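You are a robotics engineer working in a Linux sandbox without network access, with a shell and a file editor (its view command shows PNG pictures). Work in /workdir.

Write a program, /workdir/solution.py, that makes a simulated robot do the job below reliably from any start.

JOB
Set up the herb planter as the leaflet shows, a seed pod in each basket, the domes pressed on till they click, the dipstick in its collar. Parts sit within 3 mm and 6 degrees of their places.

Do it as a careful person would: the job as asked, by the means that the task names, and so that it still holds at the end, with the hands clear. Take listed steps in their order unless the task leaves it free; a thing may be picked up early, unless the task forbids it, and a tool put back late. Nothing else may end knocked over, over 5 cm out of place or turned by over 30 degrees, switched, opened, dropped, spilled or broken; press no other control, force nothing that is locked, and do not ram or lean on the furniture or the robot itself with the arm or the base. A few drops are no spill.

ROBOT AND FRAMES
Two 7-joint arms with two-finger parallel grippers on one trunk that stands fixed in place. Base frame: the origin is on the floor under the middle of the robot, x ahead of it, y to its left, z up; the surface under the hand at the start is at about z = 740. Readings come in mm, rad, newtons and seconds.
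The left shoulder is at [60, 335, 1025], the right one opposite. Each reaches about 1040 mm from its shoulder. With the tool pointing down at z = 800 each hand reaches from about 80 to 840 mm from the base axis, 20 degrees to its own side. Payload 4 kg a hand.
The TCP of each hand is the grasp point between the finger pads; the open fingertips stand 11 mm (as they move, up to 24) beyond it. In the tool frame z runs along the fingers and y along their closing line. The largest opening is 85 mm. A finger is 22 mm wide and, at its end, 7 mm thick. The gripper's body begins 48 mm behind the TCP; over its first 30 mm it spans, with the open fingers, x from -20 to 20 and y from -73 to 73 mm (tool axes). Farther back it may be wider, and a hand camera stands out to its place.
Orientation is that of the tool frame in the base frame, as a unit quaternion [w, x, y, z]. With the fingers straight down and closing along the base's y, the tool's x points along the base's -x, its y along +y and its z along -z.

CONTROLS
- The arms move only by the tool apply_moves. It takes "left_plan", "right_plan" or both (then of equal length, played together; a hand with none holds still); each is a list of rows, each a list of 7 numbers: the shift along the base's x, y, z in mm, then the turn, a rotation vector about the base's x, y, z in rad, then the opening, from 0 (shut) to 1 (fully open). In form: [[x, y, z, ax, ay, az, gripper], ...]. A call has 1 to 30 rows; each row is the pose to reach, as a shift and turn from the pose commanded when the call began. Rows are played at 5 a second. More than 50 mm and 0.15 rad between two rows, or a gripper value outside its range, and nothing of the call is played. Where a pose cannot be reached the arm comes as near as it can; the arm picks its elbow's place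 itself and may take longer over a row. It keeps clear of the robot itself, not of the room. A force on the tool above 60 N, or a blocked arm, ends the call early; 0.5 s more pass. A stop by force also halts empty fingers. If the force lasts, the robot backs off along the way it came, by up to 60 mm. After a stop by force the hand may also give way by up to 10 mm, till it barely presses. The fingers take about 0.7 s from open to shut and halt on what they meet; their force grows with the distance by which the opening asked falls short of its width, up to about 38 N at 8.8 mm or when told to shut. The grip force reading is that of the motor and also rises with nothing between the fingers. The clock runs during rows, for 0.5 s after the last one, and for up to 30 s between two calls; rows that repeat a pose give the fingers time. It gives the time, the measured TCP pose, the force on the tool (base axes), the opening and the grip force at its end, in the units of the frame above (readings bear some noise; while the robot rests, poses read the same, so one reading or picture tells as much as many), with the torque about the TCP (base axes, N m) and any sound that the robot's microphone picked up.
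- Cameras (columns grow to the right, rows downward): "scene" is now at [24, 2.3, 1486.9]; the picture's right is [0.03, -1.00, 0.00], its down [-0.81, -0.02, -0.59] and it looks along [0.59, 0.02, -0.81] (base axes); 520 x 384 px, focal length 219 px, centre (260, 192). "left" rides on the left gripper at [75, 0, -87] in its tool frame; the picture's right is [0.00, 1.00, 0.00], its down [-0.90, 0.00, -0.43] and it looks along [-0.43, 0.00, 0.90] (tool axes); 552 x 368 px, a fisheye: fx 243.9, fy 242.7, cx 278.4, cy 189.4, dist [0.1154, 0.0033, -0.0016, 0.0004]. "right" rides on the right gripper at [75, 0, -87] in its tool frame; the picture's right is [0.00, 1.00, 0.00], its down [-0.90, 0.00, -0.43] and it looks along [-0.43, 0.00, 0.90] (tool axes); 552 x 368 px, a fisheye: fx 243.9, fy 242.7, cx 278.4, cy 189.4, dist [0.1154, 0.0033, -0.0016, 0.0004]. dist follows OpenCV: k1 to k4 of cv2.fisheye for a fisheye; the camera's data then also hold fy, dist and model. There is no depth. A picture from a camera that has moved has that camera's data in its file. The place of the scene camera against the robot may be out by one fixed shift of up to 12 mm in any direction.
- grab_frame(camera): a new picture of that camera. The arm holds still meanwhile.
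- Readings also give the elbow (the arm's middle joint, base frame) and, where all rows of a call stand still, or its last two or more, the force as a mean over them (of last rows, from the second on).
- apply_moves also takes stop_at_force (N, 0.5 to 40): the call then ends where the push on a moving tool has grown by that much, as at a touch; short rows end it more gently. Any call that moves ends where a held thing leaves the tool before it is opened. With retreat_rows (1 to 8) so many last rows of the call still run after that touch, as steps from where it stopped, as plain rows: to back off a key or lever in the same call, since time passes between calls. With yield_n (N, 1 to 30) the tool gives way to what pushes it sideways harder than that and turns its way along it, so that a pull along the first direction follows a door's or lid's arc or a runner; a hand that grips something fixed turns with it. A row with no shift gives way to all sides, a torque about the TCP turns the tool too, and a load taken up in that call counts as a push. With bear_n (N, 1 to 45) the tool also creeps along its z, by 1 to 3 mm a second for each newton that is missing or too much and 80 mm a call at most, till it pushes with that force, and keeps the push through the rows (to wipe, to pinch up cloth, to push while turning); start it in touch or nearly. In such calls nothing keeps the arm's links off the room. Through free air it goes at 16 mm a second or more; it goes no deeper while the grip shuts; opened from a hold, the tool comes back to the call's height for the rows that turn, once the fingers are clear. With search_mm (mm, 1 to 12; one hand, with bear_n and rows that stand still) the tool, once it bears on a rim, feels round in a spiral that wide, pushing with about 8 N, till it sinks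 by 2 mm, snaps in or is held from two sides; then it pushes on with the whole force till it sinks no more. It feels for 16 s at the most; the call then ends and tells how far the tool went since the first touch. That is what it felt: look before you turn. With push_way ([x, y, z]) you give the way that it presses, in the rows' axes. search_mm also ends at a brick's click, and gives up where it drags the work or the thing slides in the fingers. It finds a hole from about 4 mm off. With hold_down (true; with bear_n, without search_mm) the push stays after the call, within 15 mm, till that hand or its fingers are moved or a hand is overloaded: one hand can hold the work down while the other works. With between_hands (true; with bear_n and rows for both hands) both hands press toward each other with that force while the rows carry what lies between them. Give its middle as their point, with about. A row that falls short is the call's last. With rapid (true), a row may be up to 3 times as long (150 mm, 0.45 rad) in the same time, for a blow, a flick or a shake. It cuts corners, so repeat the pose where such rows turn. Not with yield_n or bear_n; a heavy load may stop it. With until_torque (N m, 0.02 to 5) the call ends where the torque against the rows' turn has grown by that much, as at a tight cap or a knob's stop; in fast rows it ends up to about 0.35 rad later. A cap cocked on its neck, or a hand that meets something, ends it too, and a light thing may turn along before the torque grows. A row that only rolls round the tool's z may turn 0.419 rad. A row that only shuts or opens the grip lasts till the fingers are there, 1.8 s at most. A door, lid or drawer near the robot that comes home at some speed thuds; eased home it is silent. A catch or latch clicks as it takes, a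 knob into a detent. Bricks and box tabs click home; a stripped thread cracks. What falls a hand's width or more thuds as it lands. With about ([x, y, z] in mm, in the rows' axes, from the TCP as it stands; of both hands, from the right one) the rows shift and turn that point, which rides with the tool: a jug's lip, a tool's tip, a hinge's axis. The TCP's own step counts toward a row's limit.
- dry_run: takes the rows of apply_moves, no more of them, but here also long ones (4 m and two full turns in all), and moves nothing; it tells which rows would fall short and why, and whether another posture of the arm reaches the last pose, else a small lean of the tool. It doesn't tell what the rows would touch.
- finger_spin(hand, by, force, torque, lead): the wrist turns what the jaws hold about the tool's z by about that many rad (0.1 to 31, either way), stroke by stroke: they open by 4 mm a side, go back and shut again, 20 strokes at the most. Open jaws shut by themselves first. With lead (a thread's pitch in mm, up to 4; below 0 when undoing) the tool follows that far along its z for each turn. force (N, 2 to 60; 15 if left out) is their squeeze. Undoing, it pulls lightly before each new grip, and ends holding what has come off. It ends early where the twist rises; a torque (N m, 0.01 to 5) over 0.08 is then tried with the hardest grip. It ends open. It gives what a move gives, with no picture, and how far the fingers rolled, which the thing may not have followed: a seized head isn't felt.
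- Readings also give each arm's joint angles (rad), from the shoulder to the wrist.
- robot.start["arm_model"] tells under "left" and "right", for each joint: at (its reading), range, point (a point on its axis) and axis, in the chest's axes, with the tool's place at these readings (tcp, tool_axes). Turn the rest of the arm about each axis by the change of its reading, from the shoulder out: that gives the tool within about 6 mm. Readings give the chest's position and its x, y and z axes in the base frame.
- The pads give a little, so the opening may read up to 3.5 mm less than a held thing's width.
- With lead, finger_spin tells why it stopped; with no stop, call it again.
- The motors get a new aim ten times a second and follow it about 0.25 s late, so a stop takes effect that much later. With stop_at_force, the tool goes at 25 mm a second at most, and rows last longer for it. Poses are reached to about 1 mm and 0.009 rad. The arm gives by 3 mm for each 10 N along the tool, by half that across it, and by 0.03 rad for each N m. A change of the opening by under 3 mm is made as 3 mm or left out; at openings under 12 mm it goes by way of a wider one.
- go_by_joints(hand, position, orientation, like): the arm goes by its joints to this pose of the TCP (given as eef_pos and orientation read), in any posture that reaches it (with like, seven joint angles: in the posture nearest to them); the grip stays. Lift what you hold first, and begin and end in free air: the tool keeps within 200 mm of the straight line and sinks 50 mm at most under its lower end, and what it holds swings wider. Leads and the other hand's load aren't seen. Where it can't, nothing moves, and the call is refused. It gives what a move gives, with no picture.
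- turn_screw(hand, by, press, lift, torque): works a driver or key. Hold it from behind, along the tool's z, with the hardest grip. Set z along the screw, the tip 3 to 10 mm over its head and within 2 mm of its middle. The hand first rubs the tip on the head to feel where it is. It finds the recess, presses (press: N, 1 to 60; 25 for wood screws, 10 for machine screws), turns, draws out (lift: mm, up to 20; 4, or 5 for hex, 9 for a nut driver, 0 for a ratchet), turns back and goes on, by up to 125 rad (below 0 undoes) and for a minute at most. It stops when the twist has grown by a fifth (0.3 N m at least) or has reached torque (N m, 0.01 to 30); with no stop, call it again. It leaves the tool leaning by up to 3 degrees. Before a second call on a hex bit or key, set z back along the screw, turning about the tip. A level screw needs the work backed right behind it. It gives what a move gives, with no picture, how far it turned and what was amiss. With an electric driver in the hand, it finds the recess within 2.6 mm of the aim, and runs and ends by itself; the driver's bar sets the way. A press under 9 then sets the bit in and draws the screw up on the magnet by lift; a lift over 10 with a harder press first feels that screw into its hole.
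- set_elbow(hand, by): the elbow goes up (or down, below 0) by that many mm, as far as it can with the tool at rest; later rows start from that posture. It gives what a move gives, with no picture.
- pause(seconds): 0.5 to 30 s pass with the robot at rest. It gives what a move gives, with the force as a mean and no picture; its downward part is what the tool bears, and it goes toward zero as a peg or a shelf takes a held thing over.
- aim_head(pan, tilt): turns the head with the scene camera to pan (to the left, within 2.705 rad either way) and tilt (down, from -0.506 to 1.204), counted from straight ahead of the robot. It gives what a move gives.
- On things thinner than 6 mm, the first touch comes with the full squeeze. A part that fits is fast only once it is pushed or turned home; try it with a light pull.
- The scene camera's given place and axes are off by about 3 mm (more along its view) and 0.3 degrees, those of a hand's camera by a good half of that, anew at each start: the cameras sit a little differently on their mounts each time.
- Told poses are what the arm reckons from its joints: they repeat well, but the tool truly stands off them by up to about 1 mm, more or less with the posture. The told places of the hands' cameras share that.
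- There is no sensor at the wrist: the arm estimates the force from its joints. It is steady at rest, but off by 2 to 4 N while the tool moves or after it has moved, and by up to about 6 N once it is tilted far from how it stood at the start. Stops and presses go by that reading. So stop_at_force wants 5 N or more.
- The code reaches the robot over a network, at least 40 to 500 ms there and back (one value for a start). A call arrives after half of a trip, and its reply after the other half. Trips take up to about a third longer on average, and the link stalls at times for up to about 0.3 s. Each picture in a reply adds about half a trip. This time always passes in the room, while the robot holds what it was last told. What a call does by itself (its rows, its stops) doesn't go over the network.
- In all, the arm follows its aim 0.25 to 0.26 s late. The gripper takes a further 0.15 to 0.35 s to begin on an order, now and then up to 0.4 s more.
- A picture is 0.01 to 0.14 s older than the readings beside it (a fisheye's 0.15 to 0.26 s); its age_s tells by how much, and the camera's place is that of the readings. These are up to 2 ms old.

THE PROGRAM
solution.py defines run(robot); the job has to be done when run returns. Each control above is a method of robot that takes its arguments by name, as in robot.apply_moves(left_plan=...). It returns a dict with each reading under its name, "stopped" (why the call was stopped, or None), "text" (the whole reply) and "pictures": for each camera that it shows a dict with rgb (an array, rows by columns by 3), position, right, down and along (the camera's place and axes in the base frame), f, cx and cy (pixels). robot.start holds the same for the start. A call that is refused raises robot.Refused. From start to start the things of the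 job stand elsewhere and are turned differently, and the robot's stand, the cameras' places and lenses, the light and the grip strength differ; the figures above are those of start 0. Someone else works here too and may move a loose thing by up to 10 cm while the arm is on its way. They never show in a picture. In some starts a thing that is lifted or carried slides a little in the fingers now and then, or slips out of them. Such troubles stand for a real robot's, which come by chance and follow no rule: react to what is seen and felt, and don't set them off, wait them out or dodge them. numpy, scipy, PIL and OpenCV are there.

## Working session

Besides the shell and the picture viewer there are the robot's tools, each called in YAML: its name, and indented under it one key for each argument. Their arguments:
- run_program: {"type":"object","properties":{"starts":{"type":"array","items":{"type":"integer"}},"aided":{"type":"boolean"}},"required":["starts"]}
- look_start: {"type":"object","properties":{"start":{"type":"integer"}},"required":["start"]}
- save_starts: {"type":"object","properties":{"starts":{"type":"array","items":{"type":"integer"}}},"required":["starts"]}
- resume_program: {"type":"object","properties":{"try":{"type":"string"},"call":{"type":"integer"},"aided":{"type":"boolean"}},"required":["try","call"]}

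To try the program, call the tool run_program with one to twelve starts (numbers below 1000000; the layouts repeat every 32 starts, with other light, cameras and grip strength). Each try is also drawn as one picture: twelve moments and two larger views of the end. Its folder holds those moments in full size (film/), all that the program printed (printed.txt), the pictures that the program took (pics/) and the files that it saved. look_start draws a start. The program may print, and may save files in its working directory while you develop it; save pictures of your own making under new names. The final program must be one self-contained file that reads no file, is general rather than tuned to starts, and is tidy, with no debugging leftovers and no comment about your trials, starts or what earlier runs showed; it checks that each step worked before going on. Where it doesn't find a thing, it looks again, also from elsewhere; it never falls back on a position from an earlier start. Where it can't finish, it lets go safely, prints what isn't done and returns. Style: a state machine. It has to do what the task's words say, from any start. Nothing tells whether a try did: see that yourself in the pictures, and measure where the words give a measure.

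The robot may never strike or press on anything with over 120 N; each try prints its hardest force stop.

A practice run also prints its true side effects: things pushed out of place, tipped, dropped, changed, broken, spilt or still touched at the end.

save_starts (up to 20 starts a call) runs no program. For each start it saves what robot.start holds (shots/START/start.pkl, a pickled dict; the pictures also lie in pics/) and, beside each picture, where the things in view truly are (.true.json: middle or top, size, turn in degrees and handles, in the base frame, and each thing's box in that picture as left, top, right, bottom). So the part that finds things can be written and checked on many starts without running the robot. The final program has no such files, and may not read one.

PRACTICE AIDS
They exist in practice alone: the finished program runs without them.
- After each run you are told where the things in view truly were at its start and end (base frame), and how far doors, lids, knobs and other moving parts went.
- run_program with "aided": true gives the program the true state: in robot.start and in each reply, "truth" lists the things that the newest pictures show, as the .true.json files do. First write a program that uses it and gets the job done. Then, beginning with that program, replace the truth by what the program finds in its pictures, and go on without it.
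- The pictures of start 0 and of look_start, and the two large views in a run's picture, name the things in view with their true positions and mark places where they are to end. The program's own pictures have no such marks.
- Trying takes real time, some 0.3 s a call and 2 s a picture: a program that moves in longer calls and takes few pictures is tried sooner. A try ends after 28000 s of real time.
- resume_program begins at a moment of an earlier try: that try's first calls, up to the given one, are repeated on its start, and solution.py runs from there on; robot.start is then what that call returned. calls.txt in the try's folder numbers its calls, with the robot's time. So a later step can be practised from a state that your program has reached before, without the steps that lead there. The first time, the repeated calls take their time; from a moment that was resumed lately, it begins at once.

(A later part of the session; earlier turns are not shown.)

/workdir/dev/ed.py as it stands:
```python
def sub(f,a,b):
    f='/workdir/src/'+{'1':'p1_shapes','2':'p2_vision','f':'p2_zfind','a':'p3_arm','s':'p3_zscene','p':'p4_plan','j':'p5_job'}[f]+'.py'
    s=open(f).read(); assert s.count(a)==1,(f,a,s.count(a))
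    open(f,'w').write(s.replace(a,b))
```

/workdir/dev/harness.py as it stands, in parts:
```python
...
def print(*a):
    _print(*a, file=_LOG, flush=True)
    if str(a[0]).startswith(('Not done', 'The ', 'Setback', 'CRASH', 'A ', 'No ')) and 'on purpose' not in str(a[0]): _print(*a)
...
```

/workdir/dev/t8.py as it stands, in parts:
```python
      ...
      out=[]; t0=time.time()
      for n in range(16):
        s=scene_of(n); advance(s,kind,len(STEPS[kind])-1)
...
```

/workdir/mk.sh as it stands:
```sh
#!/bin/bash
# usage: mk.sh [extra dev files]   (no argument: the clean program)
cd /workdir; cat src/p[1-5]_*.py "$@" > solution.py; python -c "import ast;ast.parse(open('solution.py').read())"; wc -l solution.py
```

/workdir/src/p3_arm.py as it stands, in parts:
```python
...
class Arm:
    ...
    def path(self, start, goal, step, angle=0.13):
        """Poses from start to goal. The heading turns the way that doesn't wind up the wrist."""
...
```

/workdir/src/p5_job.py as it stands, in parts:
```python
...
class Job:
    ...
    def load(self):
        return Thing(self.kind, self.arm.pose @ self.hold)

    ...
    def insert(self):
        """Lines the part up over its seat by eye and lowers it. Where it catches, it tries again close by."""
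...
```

```bash
cd /workdir && cat src/p2_zfind.py src/p3_zscene.py
```

```text
# ---------------------------------------------------------------- finding things

CELL = 3.0
GRID = np.stack(np.meshgrid(np.arange(*WORK_X, CELL), np.arange(*WORK_Y, CELL), indexing='ij'), axis=-1)
TONE = {'tank': 'white', 'deck': 'green', 'basket': 'dark', 'pod': 'dark', 'dipstick': 'red', 'dome': 'clear'}
MIDDLE = {'tank': 35.0, 'deck': 13.0, 'basket': 36.0, 'pod': 34.0, 'dipstick': 83.0, 'dome': 19.0, 'holder': 25.0}
FALLEN = {'basket': (76.6, 180), 'pod': (87.2, 180), 'dipstick': (84.8,), 'dome': (90, 135, 180)}
IN_HOLDER = 5.0
FOUND = 0.45  # the least score of a thing that counts as seen
GLIMPSED = 0.3  # the least score of one that is worth a try


@dataclass(eq=False)
class Thing:
    kind: str
    pose: Pose
    score: float = 1.0

    @property
    def middle(self):
        return self.pose.at([0, 0, MIDDLE[self.kind]])

    @property
    def points(self):
        return self.pose.at(np.vstack(BODIES[self.kind]))

    @property
    def upright(self):
        return self.pose.lean < 20

    @property
    def on_table(self):
        return self.points[:, 2].min() < TABLE + IN_HOLDER + 3

    @property
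    def standing(self):
        return self.upright and self.on_table


def centred(kind, middle, lean=0.0, heading=0.0):
    """The pose of a thing with its middle at this point; its top leans toward the heading."""
    R = turn('z', heading) @ turn('y', lean)
    return Pose(middle - R[:, 2] * MIDDLE[kind], R)


def resting(kind, place, lean=0.0, heading=0.0):
    """The pose of a thing that rests on the table with its middle over this place."""
    thing = Thing(kind, centred(kind, np.array([place[0], place[1], TABLE]), lean, heading))
    ground = TABLE + IN_HOLDER * (kind == 'dipstick' and lean == 0)
    return thing.pose.shifted((ground - thing.points[:, 2].min()) * UP)


def plan_view(view, tone, height):
    """The tone's share on a level plane, and where the view shows that plane."""
    points = np.dstack([GRID, np.full(GRID.shape[:2], height)])
    rays = points - view.camera.p
    steep = np.hypot(rays[..., 0], rays[..., 1]) < -1.5 * rays[..., 2]
    pixels = view.project(points)
    return sample(view.share[tone], pixels), sample(view.free, pixels) * steep.astype(np.float32)


def disc(radius):
    size = 2 * int(radius / CELL) + 1
    return cv2.getStructuringElement(cv2.MORPH_ELLIPSE, (size, size))


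def mean_within(kernel, share, shown):
    """The mean share under the kernel, and how much of the kernel is shown."""
    kernel = kernel.astype(np.float32)
    weight = cv2.filter2D(shown, -1, kernel, borderType=cv2.BORDER_CONSTANT)
    return cv2.filter2D(share * shown, -1, kernel, borderType=cv2.BORDER_CONSTANT) / (weight + 1e-3), weight / kernel.sum()


def find_box(kind, views, rises=(0.0,), askew=False):
    """Finds the tank or the deck, with its foot at one of these heights over the table."""
    found = []
    for rise in rises:
        top = TABLE + rise + SHAPES[kind][0].points[:, 2].max()
        shares, shown = np.array([plan_view(view, TONE[kind], top) for view in views]).transpose(1, 0, 2, 3)
        share = np.where(shown > 0.9, shares, 1).min(axis=0).astype(np.float32)
        shown = (shown.max(axis=0) > 0.9).astype(np.float32)
        offsets = (np.indices((121, 121)).transpose(1, 2, 0) - 60) * CELL
        peaks = []
        for yaw in range(0, 180, 6):
            out = (np.abs(offsets @ turn('z', yaw)[:2, :2]) - [150, 48]).max(axis=2)
            kernel = (out < 0) / np.sum(out < 0) - (abs(out - 14) < 10) / np.sum(abs(out - 14) < 10)
            match = cv2.filter2D((share - 0.5) * shown, -1, kernel, borderType=cv2.BORDER_CONSTANT)
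            peaks.append((match.max(), yaw, *GRID.reshape(-1, 2)[match.argmax()]))
        _, yaw, x, y = max(peaks)
        guess = Pose([x, y, TABLE + rise], turn('z', yaw))
        found.append(fit(SHAPES[kind], guess, views, freedom(8, 0, 4), rounds=4))
        if askew:
            rough = fit(SHAPES[kind], guess, views, freedom(10, 12, 5, 10))
            found.append(fit(SHAPES[kind], rough.pose, views, freedom(4, 5, 2, 4)))
    best = max(found, key=lambda result: result.support + 0.05 * (result.pose.lean == 0))
    return Thing(kind, best.pose, best.support) if best.support > 0.4 else None


def spots(views, tone, height):
    """Places at which one of the views shows a patch of this tone."""
    places = []
    for view in views:
        share, shown = plan_view(view, tone, height)
        if tone == 'clear':
            shown = shown * (1 - cv2.dilate(plan_view(view, 'dark', height)[0], disc(4)))
        inner, amount = mean_within(disc({'dark': 13, 'peat': 11, 'red': 8, 'clear': 18}[tone]), share, shown)
        if tone == 'clear':
            ring = disc(42) - np.pad(disc(30), 4)
            inner = 3.6 * (inner - mean_within(ring, share, shown)[0])
        match = cv2.GaussianBlur(inner * (amount > 0.6), (0, 0), 2)
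        places += list(GRID[(match > 0.4) & (match == cv2.dilate(match, disc(20)))])
    return places


def likeness(kind, pose, views):
    """How well the colours within a thing's outline suit it, from 0 to 1."""
    marks = []
    for view in views:
        inside = view.region([pose.at(piece.points) for piece in SHAPES[kind] if piece.tone != 'white'])
        near = cv2.dilate(inside.astype(np.uint8), np.ones((9, 9), np.uint8)).astype(bool) & ~inside & (view.free > 0)
        inside &= view.free > 0
        if inside.sum() < 40 or near.sum() < 20:
            continue
        share = view.share[TONE[kind]]
        if kind == 'dome':
            ground = (view.share['wood'] + view.share['green'])[near].mean()
            mark = ramp(np.median(share[inside]) - np.median(share[near]), 0.03, 0.15) * ramp(ground, 0.2, 0.6)
        else:
            mark = ramp(share[inside].mean(), 0.2, 0.6)
        marks.append((mark, inside.sum()))
    return float(np.average([mark for mark, _ in marks], weights=[size for _, size in marks])) if marks else 0.0


def try_pose(guess, views, slide, turning=15.0, caught=False):
    """Fits a part near the guess and scores it. Unless it is caught on something, it keeps its height and lean."""
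    kind = guess.kind
    shape = [CAP] if kind == 'dipstick' and guess.standing else SHAPES[kind]
    basis = freedom(slide, slide, 0, turning) if caught else freedom(slide, 0, turning * (kind == 'deck' or not guess.upright))
    found = fit(shape, guess.pose, views, basis, pivot=guess.middle)
    score = found.support * min(1.0, found.points / 30)
    return Thing(kind, found.pose, score * likeness(kind, found.pose, views) if score > GLIMPSED else 0.0)


def identify(kinds, place, views, fallen=False):
    """The part and resting pose that explain the pictures best at this place of the table."""
    point = np.array([[place[0], place[1], TABLE + 25]])
    views = sorted((view for view in views if view.sees(point)[0]), key=lambda view: gap(view.camera.p, place))[:4]
    guesses = [Thing(kind, resting(kind, place)) for kind in kinds]
    if fallen:
        guesses += [Thing(kind, resting(kind, place, lean, heading)) for kind in kinds for lean in FALLEN[kind]
                    for heading in (range(0, 360, 30) if lean < 180 else [0])]
    things = [try_pose(guess, views, 10) for guess in guesses]
    return max(things, key=lambda thing: thing.score + 0.03 * thing.upright)


def find_parts(views, wanted, kinds, fallen=False):
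    """The parts of these kinds on the table, at the places for which wanted is true."""
    things = []
    for tone, rivals, standing, lying in (('dark', ('basket', 'pod'), 32, 16), ('red', ('dipstick',), 88, 11),
                                          ('clear', ('dome',), 19, 22)):
        tried = []
        heights = ([lying] * fallen + [standing]) * bool(set(rivals) & set(kinds))
        for place in (place for height in heights for place in spots(views, tone, TABLE + height)):
            explained = any(gap(place, thing.middle) < 28 and thing.score > 0.7 for thing in things)
            if wanted(place) and not explained and all(gap(place, other) > 12 for other in tried):
                tried.append(place)
                things.append(identify(rivals, place, views, fallen))
    parts = []
    for thing in sorted(things, key=lambda thing: -thing.score):
        apart = all(gap(thing.middle, other.middle) > 24 for other in parts)
        if thing.score > (GLIMPSED if fallen else 0.4) and wanted(thing.middle) and apart:
            parts.append(thing)
    return [thing for thing in parts if thing.kind in kinds]


def find_caught(kind, place, views):
    """Fits a part that hangs or leans on something near this place, at any height and in any direction."""
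    steps = np.arange(-28, 29, 4.0)
    points = np.stack(np.meshgrid(place[0] + steps, place[1] + steps, TABLE + np.arange(10, 140, 4.0)), axis=-1)
    shares = []
    for view in views:
        pixels = view.project(points.reshape(len(steps), -1, 3))
        shares.append(0.4 + sample(view.free, pixels) * (sample(view.share[SHAPES[kind][0].tone], pixels) - 0.4))
    filled = gaussian_filter(np.min(shares, axis=0).reshape(points.shape[:3]), 2.5, mode='constant')
    middles = points.reshape(-1, 3)[filled.ravel() >= filled.max() - 0.15 * np.ptp(filled)]
    rng = np.random.default_rng(0)
    things = [Thing(kind, centred(kind, rng.choice(middles), np.degrees(np.arccos(rng.uniform(-1, 1))), rng.uniform(0, 360)))
              for _ in range(160)] + [Thing(kind, centred(kind, rng.choice(middles))) for _ in range(10)]
    for slide, turning, best in ((6, 14, 10), (4, 10, 3), (2, 5, 1)):
        things = sorted((try_pose(thing, views, slide, turning, caught=True) for thing in things), key=lambda thing: -thing.score)[:best]
    return things[0]


def footprint_gap(pose, points):
    """How far points lie outside the footprint of the tank or deck at this pose; below 0 inside."""
    out = np.abs((np.asarray(points)[..., :2] - pose.p[:2]) @ turn('z', pose.yaw)[:2, :2]) - [150, 48]
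    return np.linalg.norm(np.maximum(out, 0), axis=-1) + np.minimum(out.max(axis=-1), 0)


class Clutter:
    """Where the table is taken by large things that have no part in the job."""

    def __init__(self, views, boxes):
        shares, shown = np.array([plan_view(view, 'wood', TABLE) for view in views]).transpose(1, 0, 2, 3)
        taken = (shares * shown).max(axis=0) < 0.5
        for box in boxes:
            taken &= footprint_gap(box.pose, GRID) > 35
        taken = cv2.morphologyEx(taken.astype(np.uint8), cv2.MORPH_OPEN, disc(30))
        self.distance = (cv2.distanceTransform(1 - taken, cv2.DIST_L2, 5) - cv2.distanceTransform(taken, cv2.DIST_L2, 5)) * CELL

    def gap(self, points):
        cells = np.round((np.asarray(points)[..., :2] - GRID[0, 0]) / CELL).astype(int)
        cells = np.clip(cells, 0, np.array(self.distance.shape) - 1)
        return self.distance[cells[..., 0], cells[..., 1]]


# ---------------------------------------------------------------- what is known of the table

@dataclass(frozen=True)
class Handling:
    """How a kind of part is held and seated. Heights count from the part's foot."""
    grip: float  # height at which it is gripped
    depth: float  # how far behind the fingertips
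    width: float  # its width there
    wide: float  # opening to take it
    shut: float  # opening asked to hold it
    slant: float  # slant of the tool that shows it best
    seat: float  # height of its foot when seated, over the deck's foot
    entry: float  # height over the seat at which it enters the planter
    release: float  # height over the seat at which it is let go
    play: float  # how well it has to be aimed
    proud: float  # height over the seat up to which it counts as seated

    @property
    def loose(self):
        """The opening that lets it go."""
        return self.width + 11

    def gripped(self, grip, width):
        """The handling with a grip at another place of the part."""
        return replace(self, grip=grip, width=width, wide=width + 17, shut=width - 3.5)


HANDLING = {
    'deck': Handling(30, 7, 26, 46, 15, 30, 0, 9, -1.5, 0.5, 3),
    'basket': Handling(44.5, 7, 47, 66, 43, 10, -28, 44, 8, 1.2, 4.5),
    'pod': Handling(53, 10, 28, 48, 25, 10, -24, 51, 12, 1.2, 11),
    'dipstick': Handling(84, 8, 22, 44, 16, 10, -39, 75, 3, 0.4, 6),
    'dome': Handling(18, 8, 44, 62, 40, 30, 18, 22, -0.5, 0.4, 3),
}
STEPS = {'deck': (0.0,), 'basket': SLOTS, 'pod': SLOTS, 'dipstick': (0.0,), 'dome': SLOTS}


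class Scene:
    """Where the planter and the parts are, and which parts are seated. Its methods keep that up to date from views."""

    def __init__(self):
        self.planter = Pose()  # the deck's frame once it lies on the tank
        self.clutter = self.holder = None
        self.loose = []
        self.seated = {}  # (kind, slot): offset from its place, in the planter's frame
        self.pressed = {}  # slot: whether its dome clicked

    @property
    def tank(self):
        return Thing('tank', self.planter.shifted(-DECK_ON_TANK * UP))

    def set_planter(self, pose):
        yaw = self.planter.yaw + wrap(pose.yaw - self.planter.yaw, 180)
        self.planter = Pose([*pose.p[:2], TABLE + DECK_ON_TANK], turn('z', yaw))

    def seat(self, kind, slot):
        """The pose of a part in its place."""
        offset = self.seated.get(('basket', slot), (0, 0)) if kind in ('pod', 'dome') else (0, 0)
        return self.planter @ Pose([slot + offset[0], offset[1], HANDLING[kind].seat])

    def missing(self, kind):
        return [slot for slot in STEPS[kind] if (kind, slot) not in self.seated]

    def due(self):
        """The kind of part that the leaflet asks for next."""
        return next((kind for kind in STEPS if self.missing(kind)), None)

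    def unpressed(self):
        return [slot for slot in SLOTS if ('dome', slot) in self.seated and slot not in self.pressed]

    def built(self):
        return [self.tank] + [Thing(kind, self.seat(kind, slot)) for kind, slot in self.seated]

    def things(self):
        return self.built() + self.loose + [self.holder] * (self.holder is not None)

    def open_table(self, place):
        boxes = [self.tank] + [thing for thing in self.loose if thing.kind == 'deck']
        return self.clutter.gap(place) > 6 and all(footprint_gap(box.pose, place) > 4 for box in boxes)

    def take_stock(self, views):
        """Finds everything on the table, and tells whether the tank and the deck were seen."""
        tank, deck = find_box('tank', views), find_box('deck', views)
        if not tank or not deck:
            return False
        self.clutter, self.loose = Clutter(views, [tank, deck]), [deck]
        self.set_planter(tank.pose)
        self.note_parts(views, tank.pose.p, np.inf)
        return True

    def note_parts(self, views, centre, radius):
        """Brings the standing parts round a place up to date, and gives those that were seen."""
        unseen = [thing for thing in self.loose if thing.standing and thing.kind != 'deck']
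        views = [view.without(self.built() + [thing for thing in self.loose if thing not in unseen]) for view in views]
        kinds = [kind for kind in FALLEN if self.missing(kind)]
        noted, new = [], []
        for thing in find_parts(views, lambda place: gap(place, centre) < radius and self.open_table(place), kinds):
            twins = [other for other in unseen if gap(other.middle, thing.middle) < 22]
            if not twins:
                new.append(thing)
            elif twins[0].kind == thing.kind:
                twins[0].pose = thing.pose
                unseen.remove(twins[0])
                noted.append(twins[0])
        for thing in new:
            gone = [other for other in unseen if other.kind == thing.kind and gap(other.middle, centre) < radius]
            if sum(other.kind == thing.kind for other in self.loose) < len(self.missing(thing.kind)):
                self.loose.append(thing)
                noted.append(thing)
            elif gone and thing.score > 0.5:
                moved = min(gone, key=lambda other: gap(other.middle, thing.middle))
                moved.pose = thing.pose
                unseen.remove(moved)
                noted.append(moved)
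        for thing in noted:
            if thing.kind == 'dipstick':
                self.holder = Thing('holder', Pose([*thing.pose.p[:2], TABLE]))
        return noted

    @staticmethod
    def track(thing, view, slide):
        """Fits a loose part close to where it was, and gives how far it has moved; None if it isn't there."""
        found = try_pose(thing, [view], slide, turning=slide / 2 if thing.kind == 'deck' else slide)
        if found.score < FOUND:
            return None
        moved = np.linalg.norm(found.points - thing.points, axis=1).max()
        thing.pose = found.pose
        return moved

    def see_planter(self, view, slide=5.0):
        """Fits the deck on the tank, or the bare tank, and gives its frame as this view shows it."""
        if self.missing('deck'):
            found = fit(SHAPES['tank'], self.tank.pose, [view], freedom(slide, 1.5, slide / 3))
            found.pose = found.pose.shifted(DECK_ON_TANK * UP)
        else:
            shape = [PLATE] + [hole for hole, slot in zip(HOLES, SLOTS) if slot in self.missing('basket')]
            found = fit(shape, self.planter, [view], freedom(slide, 1.0, slide / 3))
        if found.support < 0.5 or found.points < 40:
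            return None
        self.set_planter(found.pose)
        return found.pose

    def see_basket(self, view, planter, slot):
        """Measures where a basket stands within the play of its hole."""
        found = fit(FLANGE, planter @ Pose([slot, 0, HANDLING['basket'].seat]), [view], freedom(1.5))
        if found.support > 0.5:
            self.seated['basket', slot] = planter.local(found.pose.p)[:2] - [slot, 0]

    def see_seated(self, kind, slot, views):
        """Tells whether the views show a part in this seat, and notes it if so."""
        seat = self.seat(kind, slot)
        if kind == 'dome':  # it pales the black basket under it
            flange = self.seat('basket', slot).at(FLANGE[0].points)
            dark = np.concatenate([view.share['dark'][view.region([flange]) & (view.free > 0)] for view in views])
            sits = dark.size > 200 and dark.mean() < 0.55
        else:
            basis = freedom(3, 5, 1, 2) if kind == 'deck' else freedom(2.5, 4)
            found = fit(SEATED_SHAPES[kind], seat, views, basis)
            sits = (found.support > 0.55 and gap(found.pose.p, seat.p) < 6 and found.pose.lean < 1.3
                    and abs(found.pose.p[2] - seat.p[2]) < HANDLING[kind].proud)
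        if sits:
            self.seated[kind, slot] = np.zeros(2)
        return sits

    def unexplained(self, kind, view):
        """The view without the loose parts that are still at their places and the seated ones that look like this kind."""
        alike = [thing for thing in self.built()[1:] if SHAPES[thing.kind][0].tone == SHAPES[kind][0].tone]
        return view.without(alike + [thing for thing in self.loose if try_pose(thing, [view], 3, 3).score > FOUND])

    def suspects(self, kind, view):
        """The places at which a view shows what may be a lost part, the likeliest first."""
        if kind == 'deck':
            deck = find_box('deck', [view], (0, 30, DECK_ON_TANK), askew=True)
            return [deck.middle] if deck else []
        view = self.unexplained(kind, view)
        places = [thing.middle for thing in find_parts([view.without(self.built())], self.open_table, [kind], fallen=True)]
        if footprint_gap(self.planter, view.camera.p) < 100:
            for height in (TABLE + DECK_ON_TANK + 35, TABLE + 20) if kind != 'dome' else ():
                found = spots([view], SHAPES[kind][0].tone, height)
                places += [place for place in found if footprint_gap(self.planter, place) < 30]
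            places += sorted((self.seat(kind, slot).p for slot in self.missing(kind)), key=lambda place: gap(place, view.camera.p))
        return places

    def make_out(self, kind, place, views):
        """The part of this kind that explains the views best near a place, however it lies; None if there is none."""
        if kind == 'deck':
            return find_box('deck', views, (0, 30, DECK_ON_TANK), askew=True)
        views = [self.unexplained(kind, view) for view in views]
        table = [view.without(self.built()) for view in views]
        found = find_parts(table, lambda spot: gap(spot, place) < 45 and self.open_table(spot), [kind], fallen=True)
        if kind != 'dome' and all(thing.score < 0.6 for thing in found):
            found.append(find_caught(kind, place, views))
        return max(found, key=lambda thing: thing.score + 0.1 * thing.on_table, default=None)

    def recover(self, kind, place, views, least):
        """Notes a lost part that views from several sides show near a place, and tells whether they do."""
        if any(self.see_seated(kind, slot, views) for slot in self.missing(kind) if gap(self.seat(kind, slot).p, place) < 30):
            return True
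        thing = self.make_out(kind, place, views)
        if not thing or thing.score < least:
            return False
        twins = [other for other in self.loose if np.linalg.norm(other.middle - thing.middle) < 22]
        self.loose = [other for other in self.loose if other not in twins] + [thing]
        return all(other.kind != kind for other in twins)
```

```bash
cd /workdir && python - <<'E'
import pickle
s=pickle.load(open('shots/0/start.pkl','rb'))
import numpy as np
np.set_printoptions(suppress=True,precision=3)
m=s['arm_model']
print(m if not isinstance(m,dict) else {k:v for k,v in m.items() if k=='left'})
E
ls; ls tries 2>/dev/null | tail -20
```

```text
{'left': {'at': [0.00314, 0.25709, -0.54908, 1.42349, 0.13334, 1.49837, 2.5953], 'range': [[-3.05433, 3.05433], [-2.19911, 2.19911], [-3.05433, 3.05433], [0.03491, 2.53073], [-3.05433, 3.05433], [-2.04204, 2.04204], [-3.05433, 3.05433]], 'point': [[60.0, 330.0, -128.4], [60.0, 335.4, 0.0], [113.5, 341.6, 203.5], [163.8, 336.0, 407.8], [338.1, 222.4, 393.5], [428.2, 167.3, 385.8], [428.1, 167.1, 218.3]], 'axis': [[0.0, 0.0, -1.0], [0.0031, 1.0, 0.0], [0.2543, -0.0008, 0.9671], [0.5074, 0.8514, -0.1327], [0.8517, -0.519, -0.0727], [0.5203, 0.854, -0.0001], [-0.0003, 0.0001, -1.0]], 'slides': [False, False, False, False, False, False, False], 'tcp': [428.0, 167.1, 76.3], 'tool_axes': [[-1.0, 0.001, 0.0003], [0.001, 1.0, 0.0001], [-0.0003, 0.0001, -1.0]]}}
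dev
mk.sh
pics
runs
shots
solution.py
src
start0
tab.py
```

```bash
cd /workdir && cat > /tmp/e.py <<'E'
import sys; sys.path.insert(0,'dev')
from ed import sub
sub('p',"if twist > 160 or bend > 113:","if twist > 175 or bend > 120:")
sub('p',"max(0, bend - 100) / 3 + max(0, twist - 125) / 3","max(0, bend - 100) / 3 + max(0, twist - 135) / 3")
E
python /tmp/e.py; time python dev/t8.py
```

```text
basket 76.6 60 c32 | De10>76 c25 | 60 c35 | -20 c24 | 70 c37 | -30 c52 | -20 c25 | 70 c39 | 60 c27 | -30 c53 | -20 c24 | -30 c28 | 60 c28 | -20 c32 | D70>0 c23 | 60 c27 5
basket 180 D150>76 c72 | D150>76 c68 | D150>76 c64 | De150>76 c74 | D150>76 c61 | D-160>179 c122 | De-160>180 c122 | D150>76 c67 | D150>76 c65 | D150>76 c79 | D150>76 c96 | D150>76 c73 | De170>179 c120 | D150>76 c63 | De150>76 c75 | D150>76 c81 43
pod 87.2 -30 c31 | 70 c30 | 70 c29 | 70 c56 | 70 c26 | De10>87 c29 | De10>87 c26 | 70 c27 | -30 c59 | -30 c28 | De20>87 c26 | -30 c26 | -30 c52 | De10>87 c26 | -30 c26 | -30 c39 9
pod 180 De-120>87 c56 | De-120>87 c47 | De-120>87 c46 | De-120>87 c52 | De-120>87 c54 | De-120>87 c54 | De-120>87 c52 | De-120>87 c49 | De-120>87 c52 | De-120>87 c50 | De-180>180 c132 | De-120>87 c49 | De-120>87 c51 | De-120>87 c46 | De-120>87 c60 | De-120>87 c49 58
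dipstick 84.8 70 c31 | De-70>84 c39 | D-70>84 c33 | 60 c23 | 70 c25 | De-80>84 c31 | De-80>84 c35 | 70 c34 | 70 c37 | De90>84 c36 | 60 c53 | De100>84 c36 | D-80>84 c32 | De90>84 c36 | De90>84 c39 | 70 c25 10
dome 90 -30 c39 | D-80>89 c84 | 60 c32 | -30 c38 | De30>89 c24 | 60 c100 | -30 c55 | -30 c54 | De10>89 c33 | -30 c39 | -30 c53 | 60 c29 | -30 c43 | De30>89 c32 | 70 c37 | D-90>89 c73 6
dome 135 D110>89 c56 | D120>89 c60 | D100>89 c58 | D100>89 c57 | D100>89 c58 | D130>90 c61 | D100>89 c57 | D-80>89 c60 | D110>89 c61 | D100>90 c57 | D120>89 c63 | D110>90 c64 | D110>90 c55 | D120>89 c59 | D110>89 c65 | D120>90 c64 23
dome 180 D-120>89 c79 | D-120>89 c78 | D-120>89 c79 | D150>90 c81 | D-120>90 c78 | D-120>90 c78 | D-120>89 c83 | D-120>90 c82 | D-120>89 c80 | D-120>89 c81 | D-120>89 c78 | D-120>89 c81 | D-120>89 c78 | D-120>90 c78 | D-120>89 c83 | D-120>89 c78 28
real	3m3.307s
user	3m1.197s
sys	0m0.152s
```

```bash
cd /workdir && ls runs | tail -20; ls runs/015* | head -20; f=$(ls runs/015*/solution.py runs/015*/*/solution.py 2>/dev/null | head -1); echo $f; grep -n -A16 "^def strain" solution.py
```

```text
011_start41
012_start35
013_start33
013_start36
013_start39
013_start42
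013_start45
013_start47
014_start64
014_start66
014_start67
014_start69
014_start72
014_start73
015_start66
015_start67
015_start73
015_start74
015_start75
015_start76
runs/015_start66:
calls.txt
film
film.png
log.txt
meta.pkl
pics
printed.txt
solution.py

runs/015_start67:
calls.txt
film
film.png
log.txt
meta.pkl
pics
printed.txt
solution.py

runs/015_start66/solution.py
953:def strain(hand, tool):
954-    """How awkward a tool pose is for the arm; infinite if it is out of reach."""
955-    upper, fore = 420.0, 314.0
956-    wrist = tool.at([0, 0, -310]) - SHOULDER[hand]
957-    span, roll = np.linalg.norm(wrist), wrist_roll(hand, tool)
958-    if not 290 < span < 722 or abs(roll) > 140:
959-        return np.inf
960-    out = wrist / span
961-    over = UP - out * out[2]
962-    foot = (upper ** 2 + span ** 2 - fore ** 2) / (2 * span)
963-    elbow = out * foot + over / np.linalg.norm(over) * np.sqrt(upper ** 2 - foot ** 2)
964-    bend = np.degrees(np.arccos(np.clip((wrist - elbow) @ tool.axis / fore, -1, 1)))
965-    return (max(0, 25 - bend) / 5 + max(0, bend - 100) / 3 + max(0, span - 675) / 8 + max(0, 340 - span) / 15
966-            + abs(roll + 30 * SIDE[hand]) / 60)
967-
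968-
969-def squint(R):
```

```bash
cd /workdir && cat > /tmp/e.py <<'E'
import sys; sys.path.insert(0,'dev')
from ed import sub
sub('p',"if twist > 175 or bend > 120:","if twist > 185 or bend > 135:")
E
python /tmp/e.py; sed -i 's/for n in range(16)/for n in range(0,16,2)/' dev/t8.py; time python dev/t8.py; grep -h "approach" runs/01[345]*/log.txt | grep -v "lean 0 " | grep dome | cut -c1-150 | head -50
```

```text
basket 76.6 -30 c40 | De10>76 c27 | De10>76 c26 | -20 c24 | 70 c39 | 60 c43 | -30 c43 | De-10>76 c26 4
basket 180 D150>76 c88 | D150>76 c61 | D150>76 c62 | D-140>179 c116 | D150>76 c62 | D150>76 c92 | D150>76 c73 | De150>76 c72 20
pod 87.2 70 c33 | De10>87 c26 | De10>87 c23 | De10>87 c26 | -30 c34 | 70 c25 | De10>87 c26 | De10>87 c32 9
pod 180 De-120>87 c46 | De-120>87 c54 | De-170>180 c159 | De-120>87 c46 | De-120>87 c49 | De-120>87 c50 | De-120>87 c48 | De-120>87 c51 23
dipstick 84.8 De90>84 c34 | 70 c49 | 60 c23 | D-70>84 c37 | 60 c23 | 60 c25 | 60 c20 | -30 c23 2
dome 90 De30>89 c25 | -30 c50 | 60 c30 | De20>89 c28 | De30>89 c25 | 60 c36 | -30 c48 | 70 c51 5
dome 135 D110>89 c59 | D110>90 c63 | D-90>90 c65 | D120>90 c55 | D110>89 c58 | D-80>89 c59 | D100>89 c59 | D100>90 c58 10
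dome 180 D-120>90 c83 | D-120>89 c78 | D-170>180 c183 | D-120>89 c78 | D-120>89 c83 | D-120>89 c78 | D-120>89 c83 | D-120>90 c94 13
[439 t528] approach dome at [754.6 437.8 758. ] lean 180 left head -104/-125 slant 150 slot None cost 74.6
[478 t580] approach dome at [563.7 286.5 762.6] lean 90 right head 55/14 slant -30 slot -50.0 cost 36.7
[929 t1258] approach dome at [ 548.7 -220.   758. ] lean 180 right head 48/139 slant 150 slot None cost 68.8
[968 t1316] approach dome at [ 445.9 -166.2  758. ] lean 180 right head 13/139 slant 150 slot None cost 70.0
[1010 t1383] approach dome at [ 462.3 -197.1  762.6] lean 90 left head -40/-16 slant -30 slot -50.0 cost 34.3
[1045 t1435] approach dome at [ 418.9 -181.6  758. ] lean 180 right head 44/139 slant 150 slot None cost 69.0
[1084 t1493] approach dome at [ 466.8 -192.6  762.6] lean 90 left head -40/-16 slant -30 slot -50.0 cost 34.2
[1130 t1560] approach dome at [758.9 108.6 758. ] lean 180 left head -43/-35 slant -120 slot None cost 74.8
[1169 t1619] approach dome at [564.4 290.7 762.6] lean 90 left head -35/-166 slant -30 slot 50.0 cost 41.3
[783 t830] approach dome at [582.8 304.6 762.6] lean 90 left head -37/-101 slant -30 slot -50.0 cost 33.8
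[814 t866] approach dome at [ 565.5 -198.2  762.6] lean 90 left head -28/-101 slant -30 slot -50.0 cost 35.5
[860 t921] approach dome at [488.7  60.3 758. ] lean 180 left head -116/-122 slant 150 slot None cost 71.8
[898 t970] approach dome at [507.1 293.3 758. ] lean 180 left head -17/-122 slant 150 slot None cost 70.6
[918 t989] approach dome at [507.2 293.4 758. ] lean 180 left head -14/-122 slant 150 slot None cost 70.7
[960 t1042] approach dome at [530.5 318.6 762.6] lean 90 right head 59/124 slant -30 slot 50.0 cost 39.1
[905 t1277] approach dome at [ 508.6 -301.2  758. ] lean 180 right head 31/125 slant 150 slot None cost 72.0
[944 t1335] approach dome at [ 543.6 -260.1  758. ] lean 180 right head 45/125 slant 150 slot None cost 72.1
[982 t1396] approach dome at [ 541.7 -262.7  758. ] lean 180 right head 45/125 slant 150 slot None cost 72.1
[1021 t1458] approach dome at [ 549.3 -256.5  758. ] lean 180 right head 44/125 slant 150 slot None cost 72.0
[1060 t1520] approach dome at [ 544.6 -259.9  758. ] lean 180 right head 44/125 slant 150 slot None cost 72.0
[1099 t1581] approach dome at [ 549.  -258.6  758. ] lean 180 right head 40/125 slant 150 slot None cost 71.9
[1138 t1644] approach dome at [ 564.1 -287.8  762.6] lean 90 left head -55/-90 slant -30 slot -50.0 cost 36.5
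[1173 t1696] approach dome at [645.4 421.3 758. ] lean 180 left head -74/-114 slant 150 slot None cost 73.6
[1211 t1752] approach dome at [545.1 356.4 758. ] lean 180 left head -28/-114 slant 150 slot None cost 71.9
[1231 t1777] approach dome at [544.9 356.4 758. ] lean 180 left head -28/-114 slant 150 slot None cost 71.9
[1270 t1838] approach dome at [557.7 386.5 762.6] lean 90 left head 67/75 slant -30 slot 50.0 cost 40.2
[1013 t1085] approach dome at [ 646.2 -180.   758. ] lean 180 right head -72/122 slant 150 slot None cost 72.2
[1056 t1143] approach dome at [ 431.7 -321.2  762.6] lean 90 left head -59/-105 slant -30 slot -50.0 cost 36.1
[1086 t1171] approach dome at [ 431.8 -321.2  762.6] lean 90 left head -58/-105 slant -30 slot -50.0 cost 36.1
[1119 t1210] approach dome at [ 400.7 -293.7  758. ] lean 180 right head 44/122 slant 150 slot None cost 68.5
[1159 t1260] approach dome at [ 431.7 -323.3  762.6] lean 90 left head -57/-105 slant -30 slot -50.0 cost 36.2
[1202 t1310] approach dome at [812.3 243.8 758. ] lean 180 left head -33/-35 slant -120 slot None cost 74.8
[1241 t1358] approach dome at [562.5 288.3 762.6] lean 90 left head -35/75 slant -30 slot 50.0 cost 40.9
[784 t883] approach dome at [807.3 177.9 762.3] lean 135 left head -0/-5 slant -80 slot None cost 58.3
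[890 t995] approach dome at [807.4 177.7 762.3] lean 135 left head 7/-5 slant -80 slot None cost 57.4
[932 t1047] approach dome at [542.7 283.8 758. ] lean 180 left head -45/-125 slant 150 slot None cost 72.1
[952 t1067] approach dome at [542.6 283.7 758. ] lean 180 left head -43/-125 slant 150 slot None cost 72.1
[991 t1120] approach dome at [559.9 289.9 762.6] lean 90 right head 53/40 slant -30 slot -50.0 cost 35.6
[1023 t1162] approach dome at [509.2 157.9 762.6] lean 90 left head -133/-140 slant -30 slot 50.0 cost 38.3
[1100 t1250] approach dome at [ 442.1 -172.2  758. ] lean 180 right head -33/125 slant 150 slot None cost 74.7
[1124 t1271] approach dome at [ 442.1 -172.3  758. ] lean 180 right head -29/125 slant 150 slot None cost 74.6
[1163 t1322] approach dome at [ 539.2 -260.6  758. ] lean 180 right head 46/125 slant 150 slot None cost 72.1
[1192 t1351] approach dome at [ 541.1 -260.1  758. ] lean 180 right head 34/125 slant 150 slot None cost 72.1
[1231 t1400] approach dome at [ 562.6 -288.4  762.6] lean 90 right head -55/40 slant -30 slot -50.0 cost 41.4
[787 t1108] approach dome at [739.1 143.  758. ] lean 180 left head -45/-35 slant -120 slot None cost 74.7
[826 t1166] approach dome at [534.4 304.7 758. ] lean 180 left head -29/-125 slant 150 slot None cost 72.0
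[846 t1191] approach dome at [534.4 304.7 758. ] lean 180 left head -28/-125 slant 150 slot None cost 72.1
[884 t1249] approach dome at [558.7 287.  762.6] lean 90 left head 54/-1 slant -30 slot -50.0 cost 38.0
[709 t873] approach dome at [380.3 317.4 762.6] lean 90 left head -72/0 slant 60 slot -113.5 cost 32.1
[739 t913] approach dome at [381.6 316.2 762.6] lean 90 left head -71/0 slant 60 slot -113.5 cost 32.1
real	1m26.539s
user	1m26.690s
sys	0m0.032s
```

```bash
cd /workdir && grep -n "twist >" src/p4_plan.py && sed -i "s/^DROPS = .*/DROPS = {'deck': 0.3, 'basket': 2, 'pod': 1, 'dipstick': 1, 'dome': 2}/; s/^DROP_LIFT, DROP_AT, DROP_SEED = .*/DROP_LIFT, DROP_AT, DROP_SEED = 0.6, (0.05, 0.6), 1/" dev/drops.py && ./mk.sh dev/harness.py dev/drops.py
```

```text
38:    if twist > 185 or bend > 135:
1786 solution.py
```

run_program:
  starts: [65,68,70,71,77,78]
  aided: true

```text
start 65: the program ran to its end; ended at 1026 s after 900 calls; force stops 0; side effects: none; picture: runs/016_start65/film.png
truly, at the start (base frame, mm): planter tank middle [604.0, -57.0, 775.0], turned -93.0 degrees; planter deck middle [747.0, -64.0, 758.0], turned -91.0 degrees; net basket middle [480.0, 104.0, 767.0], turned 95.0 degrees; peat seed pod middle [880.0, 268.0, 772.0], turned -153.0 degrees; net basket middle [495.0, 219.0, 767.0], turned 43.0 degrees; peat seed pod middle [515.0, -81.0, 772.0], turned -169.0 degrees; net basket middle [637.0, -553.0, 767.0], turned -82.0 degrees; peat seed pod middle [550.0, -441.0, 772.0], turned 175.0 degrees; net basket middle [430.0, -88.0, 767.0], turned 128.0 degrees; peat seed pod middle [596.0, -389.0, 772.0], turned 145.0 degrees; water dipstick middle [714.0, -430.0, 790.0], turned -99.0 degrees; seedling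 dome middle [643.0, 160.0, 758.0], turned -118.0 degrees; seedling dome middle [724.0, 168.0, 758.0], turned -94.0 degrees; seedling dome middle [811.0, -365.0, 758.0], turned 171.0 degrees; seedling dome middle [416.0, -460.0, 758.0], turned 144.0 degrees
truly, at the end (base frame, mm): planter tank middle [605.0, -57.0, 775.0], turned -93.0 degrees; planter deck middle [606.0, -58.0, 819.0], turned -93.0 degrees; net basket middle [611.0, 56.0, 800.0], turned 36.0 degrees; peat seed pod middle [610.0, 56.0, 809.0], turned 145.0 degrees; net basket middle [604.0, -107.0, 800.0], turned 2.0 degrees; peat seed pod middle [609.0, -9.0, 809.0], turned 180.0 degrees; net basket middle [600.0, -172.0, 800.0], turned -54.0 degrees; peat seed pod middle [604.0, -107.0, 809.0], turned -123.0 degrees; net basket middle [608.0, -8.0, 800.0], turned 145.0 degrees; peat seed pod middle [600.0, -171.0, 809.0], turned 157.0 degrees; water dipstick middle [606.0, -57.0, 807.0], turned -57.0 degrees; seedling dome middle [611.0, 56.0, 837.0], turned -118.0 degrees; seedling dome middle [608.0, -8.0, 837.0], turned -163.0 degrees; seedling dome middle [604.0, -107.0, 837.0], turned 104.0 degrees; seedling dome middle [600.0, -172.0, 837.0], turned 144.0 degrees; dipstick holder middle [714.0, -430.0, 765.0], turned -99.0 degrees
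The planter is set up.

start 68: the program ran to its end; ended at 1108 s after 819 calls; force stops 0; side effects: none; picture: runs/016_start68/film.png
truly, at the start (base frame, mm): planter tank middle [644.0, -63.0, 775.0], turned -91.0 degrees; planter deck middle [790.0, -12.0, 758.0], turned -88.0 degrees; net basket middle [501.0, 333.0, 767.0], turned 86.0 degrees; peat seed pod middle [616.0, 277.0, 772.0], turned 49.0 degrees; net basket middle [645.0, 176.0, 767.0], turned -176.0 degrees; peat seed pod middle [759.0, 208.0, 772.0], turned -178.0 degrees; net basket middle [522.0, 12.0, 767.0], turned 112.0 degrees; peat seed pod middle [811.0, -319.0, 772.0], turned 129.0 degrees; net basket middle [661.0, -308.0, 767.0], turned -104.0 degrees; peat seed pod middle [734.0, -252.0, 772.0], turned 123.0 degrees; water dipstick middle [661.0, -444.0, 790.0], turned -123.0 degrees; seedling dome middle [765.0, 266.0, 758.0], turned -160.0 degrees; seedling dome middle [695.0, 392.0, 758.0], turned -37.0 degrees; seedling dome middle [452.0, -207.0, 758.0], turned 117.0 degrees; seedling dome middle [535.0, -331.0, 758.0], turned -37.0 degrees; dipstick holder middle [661.0, -445.0, 765.0], turned -123.0 degrees
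truly, at the end (base frame, mm): planter tank middle [647.0, -66.0, 775.0], turned -90.0 degrees; planter deck middle [648.0, -65.0, 819.0], turned -90.0 degrees; net basket middle [647.0, -15.0, 800.0], turned 60.0 degrees; peat seed pod middle [647.0, 48.0, 809.0], turned 18.0 degrees; net basket middle [647.0, -116.0, 800.0], turned -39.0 degrees; peat seed pod middle [648.0, -14.0, 809.0], turned 169.0 degrees; net basket middle [648.0, 49.0, 800.0], turned 115.0 degrees; peat seed pod middle [646.0, -116.0, 809.0], turned 177.0 degrees; net basket middle [647.0, -180.0, 800.0], turned -178.0 degrees; peat seed pod middle [647.0, -181.0, 809.0], turned 139.0 degrees; water dipstick middle [647.0, -66.0, 807.0], turned -48.0 degrees; seedling dome middle [647.0, -15.0, 837.0], turned -16.0 degrees; seedling dome middle [648.0, 49.0, 837.0], turned -66.0 degrees; seedling dome middle [647.0, -116.0, 837.0], turned 141.0 degrees; seedling dome middle [647.0, -180.0, 837.0], turned -50.0 degrees; dipstick holder middle [661.0, -445.0, 765.0], turned -123.0 degrees
The planter is set up.

start 70: the program ran to its end; ended at 1509 s after 1069 calls; force stops 0; side effects: none; picture: runs/016_start70/film.png
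truly, at the start (base frame, mm): planter tank middle [600.0, -78.0, 775.0], turned -95.0 degrees; planter deck middle [735.0, -94.0, 758.0], turned -90.0 degrees; net basket middle [461.0, 100.0, 767.0], turned -147.0 degrees; peat seed pod middle [444.0, -43.0, 772.0], turned 130.0 degrees; net basket middle [700.0, 132.0, 767.0], turned 84.0 degrees; peat seed pod middle [421.0, 214.0, 772.0], turned 112.0 degrees; net basket middle [635.0, -294.0, 767.0], turned 117.0 degrees; peat seed pod middle [461.0, -504.0, 772.0], turned -21.0 degrees; net basket middle [436.0, -118.0, 767.0], turned 48.0 degrees; peat seed pod middle [564.0, -267.0, 772.0], turned 94.0 degrees; water dipstick middle [649.0, -453.0, 790.0], turned -118.0 degrees; seedling dome middle [585.0, 234.0, 758.0], turned 17.0 degrees; seedling dome middle [897.0, 217.0, 758.0], turned 161.0 degrees; seedling dome middle [555.0, -369.0, 758.0], turned -15.0 degrees; seedling dome middle [461.0, -266.0, 758.0], turned -4.0 degrees
truly, at the end (base frame, mm): planter tank middle [600.0, -77.0, 775.0], turned -95.0 degrees; planter deck middle [600.0, -76.0, 819.0], turned -95.0 degrees; net basket middle [595.0, -125.0, 800.0], turned -148.0 degrees; peat seed pod middle [606.0, -27.0, 809.0], turned -164.0 degrees; net basket middle [606.0, -27.0, 800.0], turned 69.0 degrees; peat seed pod middle [612.0, 36.0, 809.0], turned 96.0 degrees; net basket middle [590.0, -191.0, 800.0], turned 71.0 degrees; peat seed pod middle [595.0, -127.0, 809.0], turned 24.0 degrees; net basket middle [611.0, 37.0, 800.0], turned 63.0 degrees; peat seed pod middle [589.0, -190.0, 809.0], turned 82.0 degrees; water dipstick middle [601.0, -77.0, 807.0], turned -107.0 degrees; seedling dome middle [606.0, -27.0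, 837.0], turned 121.0 degrees; seedling dome middle [611.0, 37.0, 837.0], turned 131.0 degrees; seedling dome middle [590.0, -191.0, 837.0], turned -1.0 degrees; seedling dome middle [595.0, -125.0, 837.0], turned -110.0 degrees; dipstick holder middle [649.0, -453.0, 765.0], turned -118.0 degrees
The planter is set up.

start 71: the program ran to its end; ended at 1230 s after 1095 calls; force stops 0; side effects: none; picture: runs/016_start71/film.png
truly, at the start (base frame, mm): planter tank middle [513.0, 75.0, 775.0], turned -2.0 degrees; planter deck middle [789.0, 84.0, 758.0], turned -94.0 degrees; net basket middle [740.0, 477.0, 767.0], turned 111.0 degrees; peat seed pod middle [612.0, 207.0, 772.0], turned -86.0 degrees; net basket middle [684.0, 213.0, 767.0], turned -25.0 degrees; peat seed pod middle [511.0, 239.0, 772.0], turned -72.0 degrees; net basket middle [533.0, -65.0, 767.0], turned -26.0 degrees; peat seed pod middle [675.0, -360.0, 772.0], turned -78.0 degrees; net basket middle [670.0, -97.0, 767.0], turned -64.0 degrees; peat seed pod middle [878.0, -198.0, 772.0], turned -133.0 degrees; water dipstick middle [711.0, -273.0, 790.0], turned -88.0 degrees; seedling dome middle [764.0, 282.0, 758.0], turned 92.0 degrees; seedling dome middle [655.0, 446.0, 758.0], turned 175.0 degrees; seedling dome middle [784.0, -172.0, 758.0], turned 54.0 degrees; seedling dome middle [611.0, -196.0, 758.0], turned 34.0 degrees; dipstick holder middle [711.0, -273.0, 765.0], turned -88.0 degrees
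truly, at the end (base frame, mm): planter tank middle [515.0, 75.0, 775.0], turned -2.0 degrees; planter deck middle [515.0, 75.0, 819.0], turned 178.0 degrees; net basket middle [565.0, 74.0, 800.0], turned 95.0 degrees; peat seed pod middle [629.0, 73.0, 809.0], turned -107.0 degrees; net basket middle [402.0, 80.0, 800.0], turned -155.0 degrees; peat seed pod middle [403.0, 80.0, 809.0], turned -89.0 degrees; net basket middle [630.0, 73.0, 800.0], turned -13.0 degrees; peat seed pod middle [564.0, 72.0, 809.0], turned -62.0 degrees; net basket middle [465.0, 77.0, 800.0], turned 19.0 degrees; peat seed pod middle [466.0, 77.0, 809.0], turned -87.0 degrees; water dipstick middle [515.0, 75.0, 807.0], turned -35.0 degrees; seedling dome middle [465.0, 77.0, 837.0], turned 74.0 degrees; seedling dome middle [402.0, 80.0, 837.0], turned 130.0 degrees; seedling dome middle [565.0, 74.0, 837.0], turned 87.0 degrees; seedling dome middle [630.0, 73.0, 837.0], turned 79.0 degrees; dipstick holder middle [711.0, -273.0, 765.0], turned -88.0 degrees
Setback: the part slipped out of the fingers
Setback: the part slipped out of the fingers
Setback: the part slipped out of the fingers
The planter is set up.

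start 77: the program ran to its end; ended at 1240 s after 883 calls; force stops 0; side effects: none; picture: runs/016_start77/film.png
truly, at the start (base frame, mm): planter tank middle [514.0, -79.0, 775.0], turned 104.0 degrees; planter deck middle [678.0, -141.0, 758.0], turned -93.0 degrees; net basket middle [439.0, 132.0, 767.0], turned 67.0 degrees; peat seed pod middle [769.0, 107.0, 772.0], turned 7.0 degrees; net basket middle [689.0, 56.0, 767.0], turned -78.0 degrees; peat seed pod middle [682.0, 276.0, 772.0], turned 96.0 degrees; net basket middle [411.0, -317.0, 767.0], turned -19.0 degrees; peat seed pod middle [790.0, -425.0, 772.0], turned 100.0 degrees; net basket middle [440.0, -431.0, 767.0], turned -169.0 degrees; peat seed pod middle [621.0, -485.0, 772.0], turned 35.0 degrees; water dipstick middle [637.0, -367.0, 790.0], turned -98.0 degrees; seedling dome middle [764.0, 315.0, 758.0], turned -63.0 degrees; seedling dome middle [596.0, 186.0, 758.0], turned 126.0 degrees; seedling dome middle [718.0, -569.0, 758.0], turned -43.0 degrees; seedling dome middle [549.0, -397.0, 758.0], turned -2.0 degrees; dipstick holder middle [637.0, -367.0, 765.0], turned -98.0 degrees
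truly, at the end (base frame, mm): planter tank middle [514.0, -79.0, 775.0], turned 104.0 degrees; planter deck middle [514.0, -80.0, 819.0], turned -76.0 degrees; net basket middle [526.0, -129.0, 801.0], turned -23.0 degrees; peat seed pod middle [503.0, -32.0, 809.0], turned -27.0 degrees; net basket middle [486.0, 29.0, 801.0], turned -93.0 degrees; peat seed pod middle [487.0, 29.0, 809.0], turned 66.0 degrees; net basket middle [542.0, -191.0, 800.0], turned -5.0 degrees; peat seed pod middle [541.0, -192.0, 809.0], turned 131.0 degrees; net basket middle [502.0, -32.0, 800.0], turned 30.0 degrees; peat seed pod middle [527.0, -130.0, 809.0], turned -113.0 degrees; water dipstick middle [515.0, -80.0, 807.0], turned -59.0 degrees; seedling dome middle [486.0, 29.0, 837.0], turned -36.0 degrees; seedling dome middle [502.0, -32.0, 837.0], turned -35.0 degrees; seedling dome middle [526.0, -129.0, 837.0], turned 47.0 degrees; seedling dome middle [542.0, -191.0, 837.0], turned 14.0 degrees; dipstick holder middle [637.0, -367.0, 765.0], turned -98.0 degrees
The planter is set up.

start 78: the program ran to its end; ended at 1746 s after 1495 calls; force stops 0; side effects: none; picture: runs/016_start78/film.png
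truly, at the start (base frame, mm): planter tank middle [593.0, 48.0, 775.0], turned -89.0 degrees; planter deck middle [729.0, 42.0, 758.0], turned -85.0 degrees; net basket middle [392.0, 363.0, 767.0], turned -66.0 degrees; peat seed pod middle [570.0, 246.0, 772.0], turned -111.0 degrees; net basket middle [420.0, 257.0, 767.0], turned 163.0 degrees; peat seed pod middle [498.0, 142.0, 772.0], turned 5.0 degrees; net basket middle [665.0, -254.0, 767.0], turned 96.0 degrees; peat seed pod middle [492.0, 71.0, 772.0], turned -79.0 degrees; net basket middle [870.0, -196.0, 767.0], turned -70.0 degrees; peat seed pod middle [518.0, -279.0, 772.0], turned -145.0 degrees; water dipstick middle [715.0, -373.0, 790.0], turned -93.0 degrees; seedling dome middle [692.0, 273.0, 758.0], turned -66.0 degrees; seedling dome middle [586.0, 315.0, 758.0], turned -178.0 degrees; seedling dome middle [585.0, -385.0, 758.0], turned 174.0 degrees; seedling dome middle [484.0, -180.0, 758.0], turned -176.0 degrees; dipstick holder middle [715.0, -373.0, 765.0], turned -93.0 degrees
truly, at the end (base frame, mm): planter tank middle [594.0, 48.0, 775.0], turned -89.0 degrees; planter deck middle [594.0, 47.0, 819.0], turned -89.0 degrees; net basket middle [592.0, 161.0, 800.0], turned -79.0 degrees; peat seed pod middle [593.0, 162.0, 809.0], turned -108.0 degrees; net basket middle [592.0, 97.0, 800.0], turned 113.0 degrees; peat seed pod middle [592.0, 96.0, 809.0], turned 31.0 degrees; net basket middle [594.0, -3.0, 800.0], turned -17.0 degrees; peat seed pod middle [595.0, -3.0, 809.0], turned -85.0 degrees; net basket middle [595.0, -67.0, 800.0], turned -26.0 degrees; peat seed pod middle [595.0, -68.0, 809.0], turned -111.0 degrees; water dipstick middle [594.0, 48.0, 807.0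], turned -96.0 degrees; seedling dome middle [592.0, 161.0, 837.0], turned -81.0 degrees; seedling dome middle [594.0, -3.0, 837.0], turned 148.0 degrees; seedling dome middle [595.0, -67.0, 837.0], turned -155.0 degrees; seedling dome middle [592.0, 97.0, 837.0], turned -53.0 degrees; dipstick holder middle [714.0, -373.0, 765.0], turned -93.0 degrees
Setback: the part slipped out of the fingers
Setback: the part slipped out of the fingers
The planter is set up.
```

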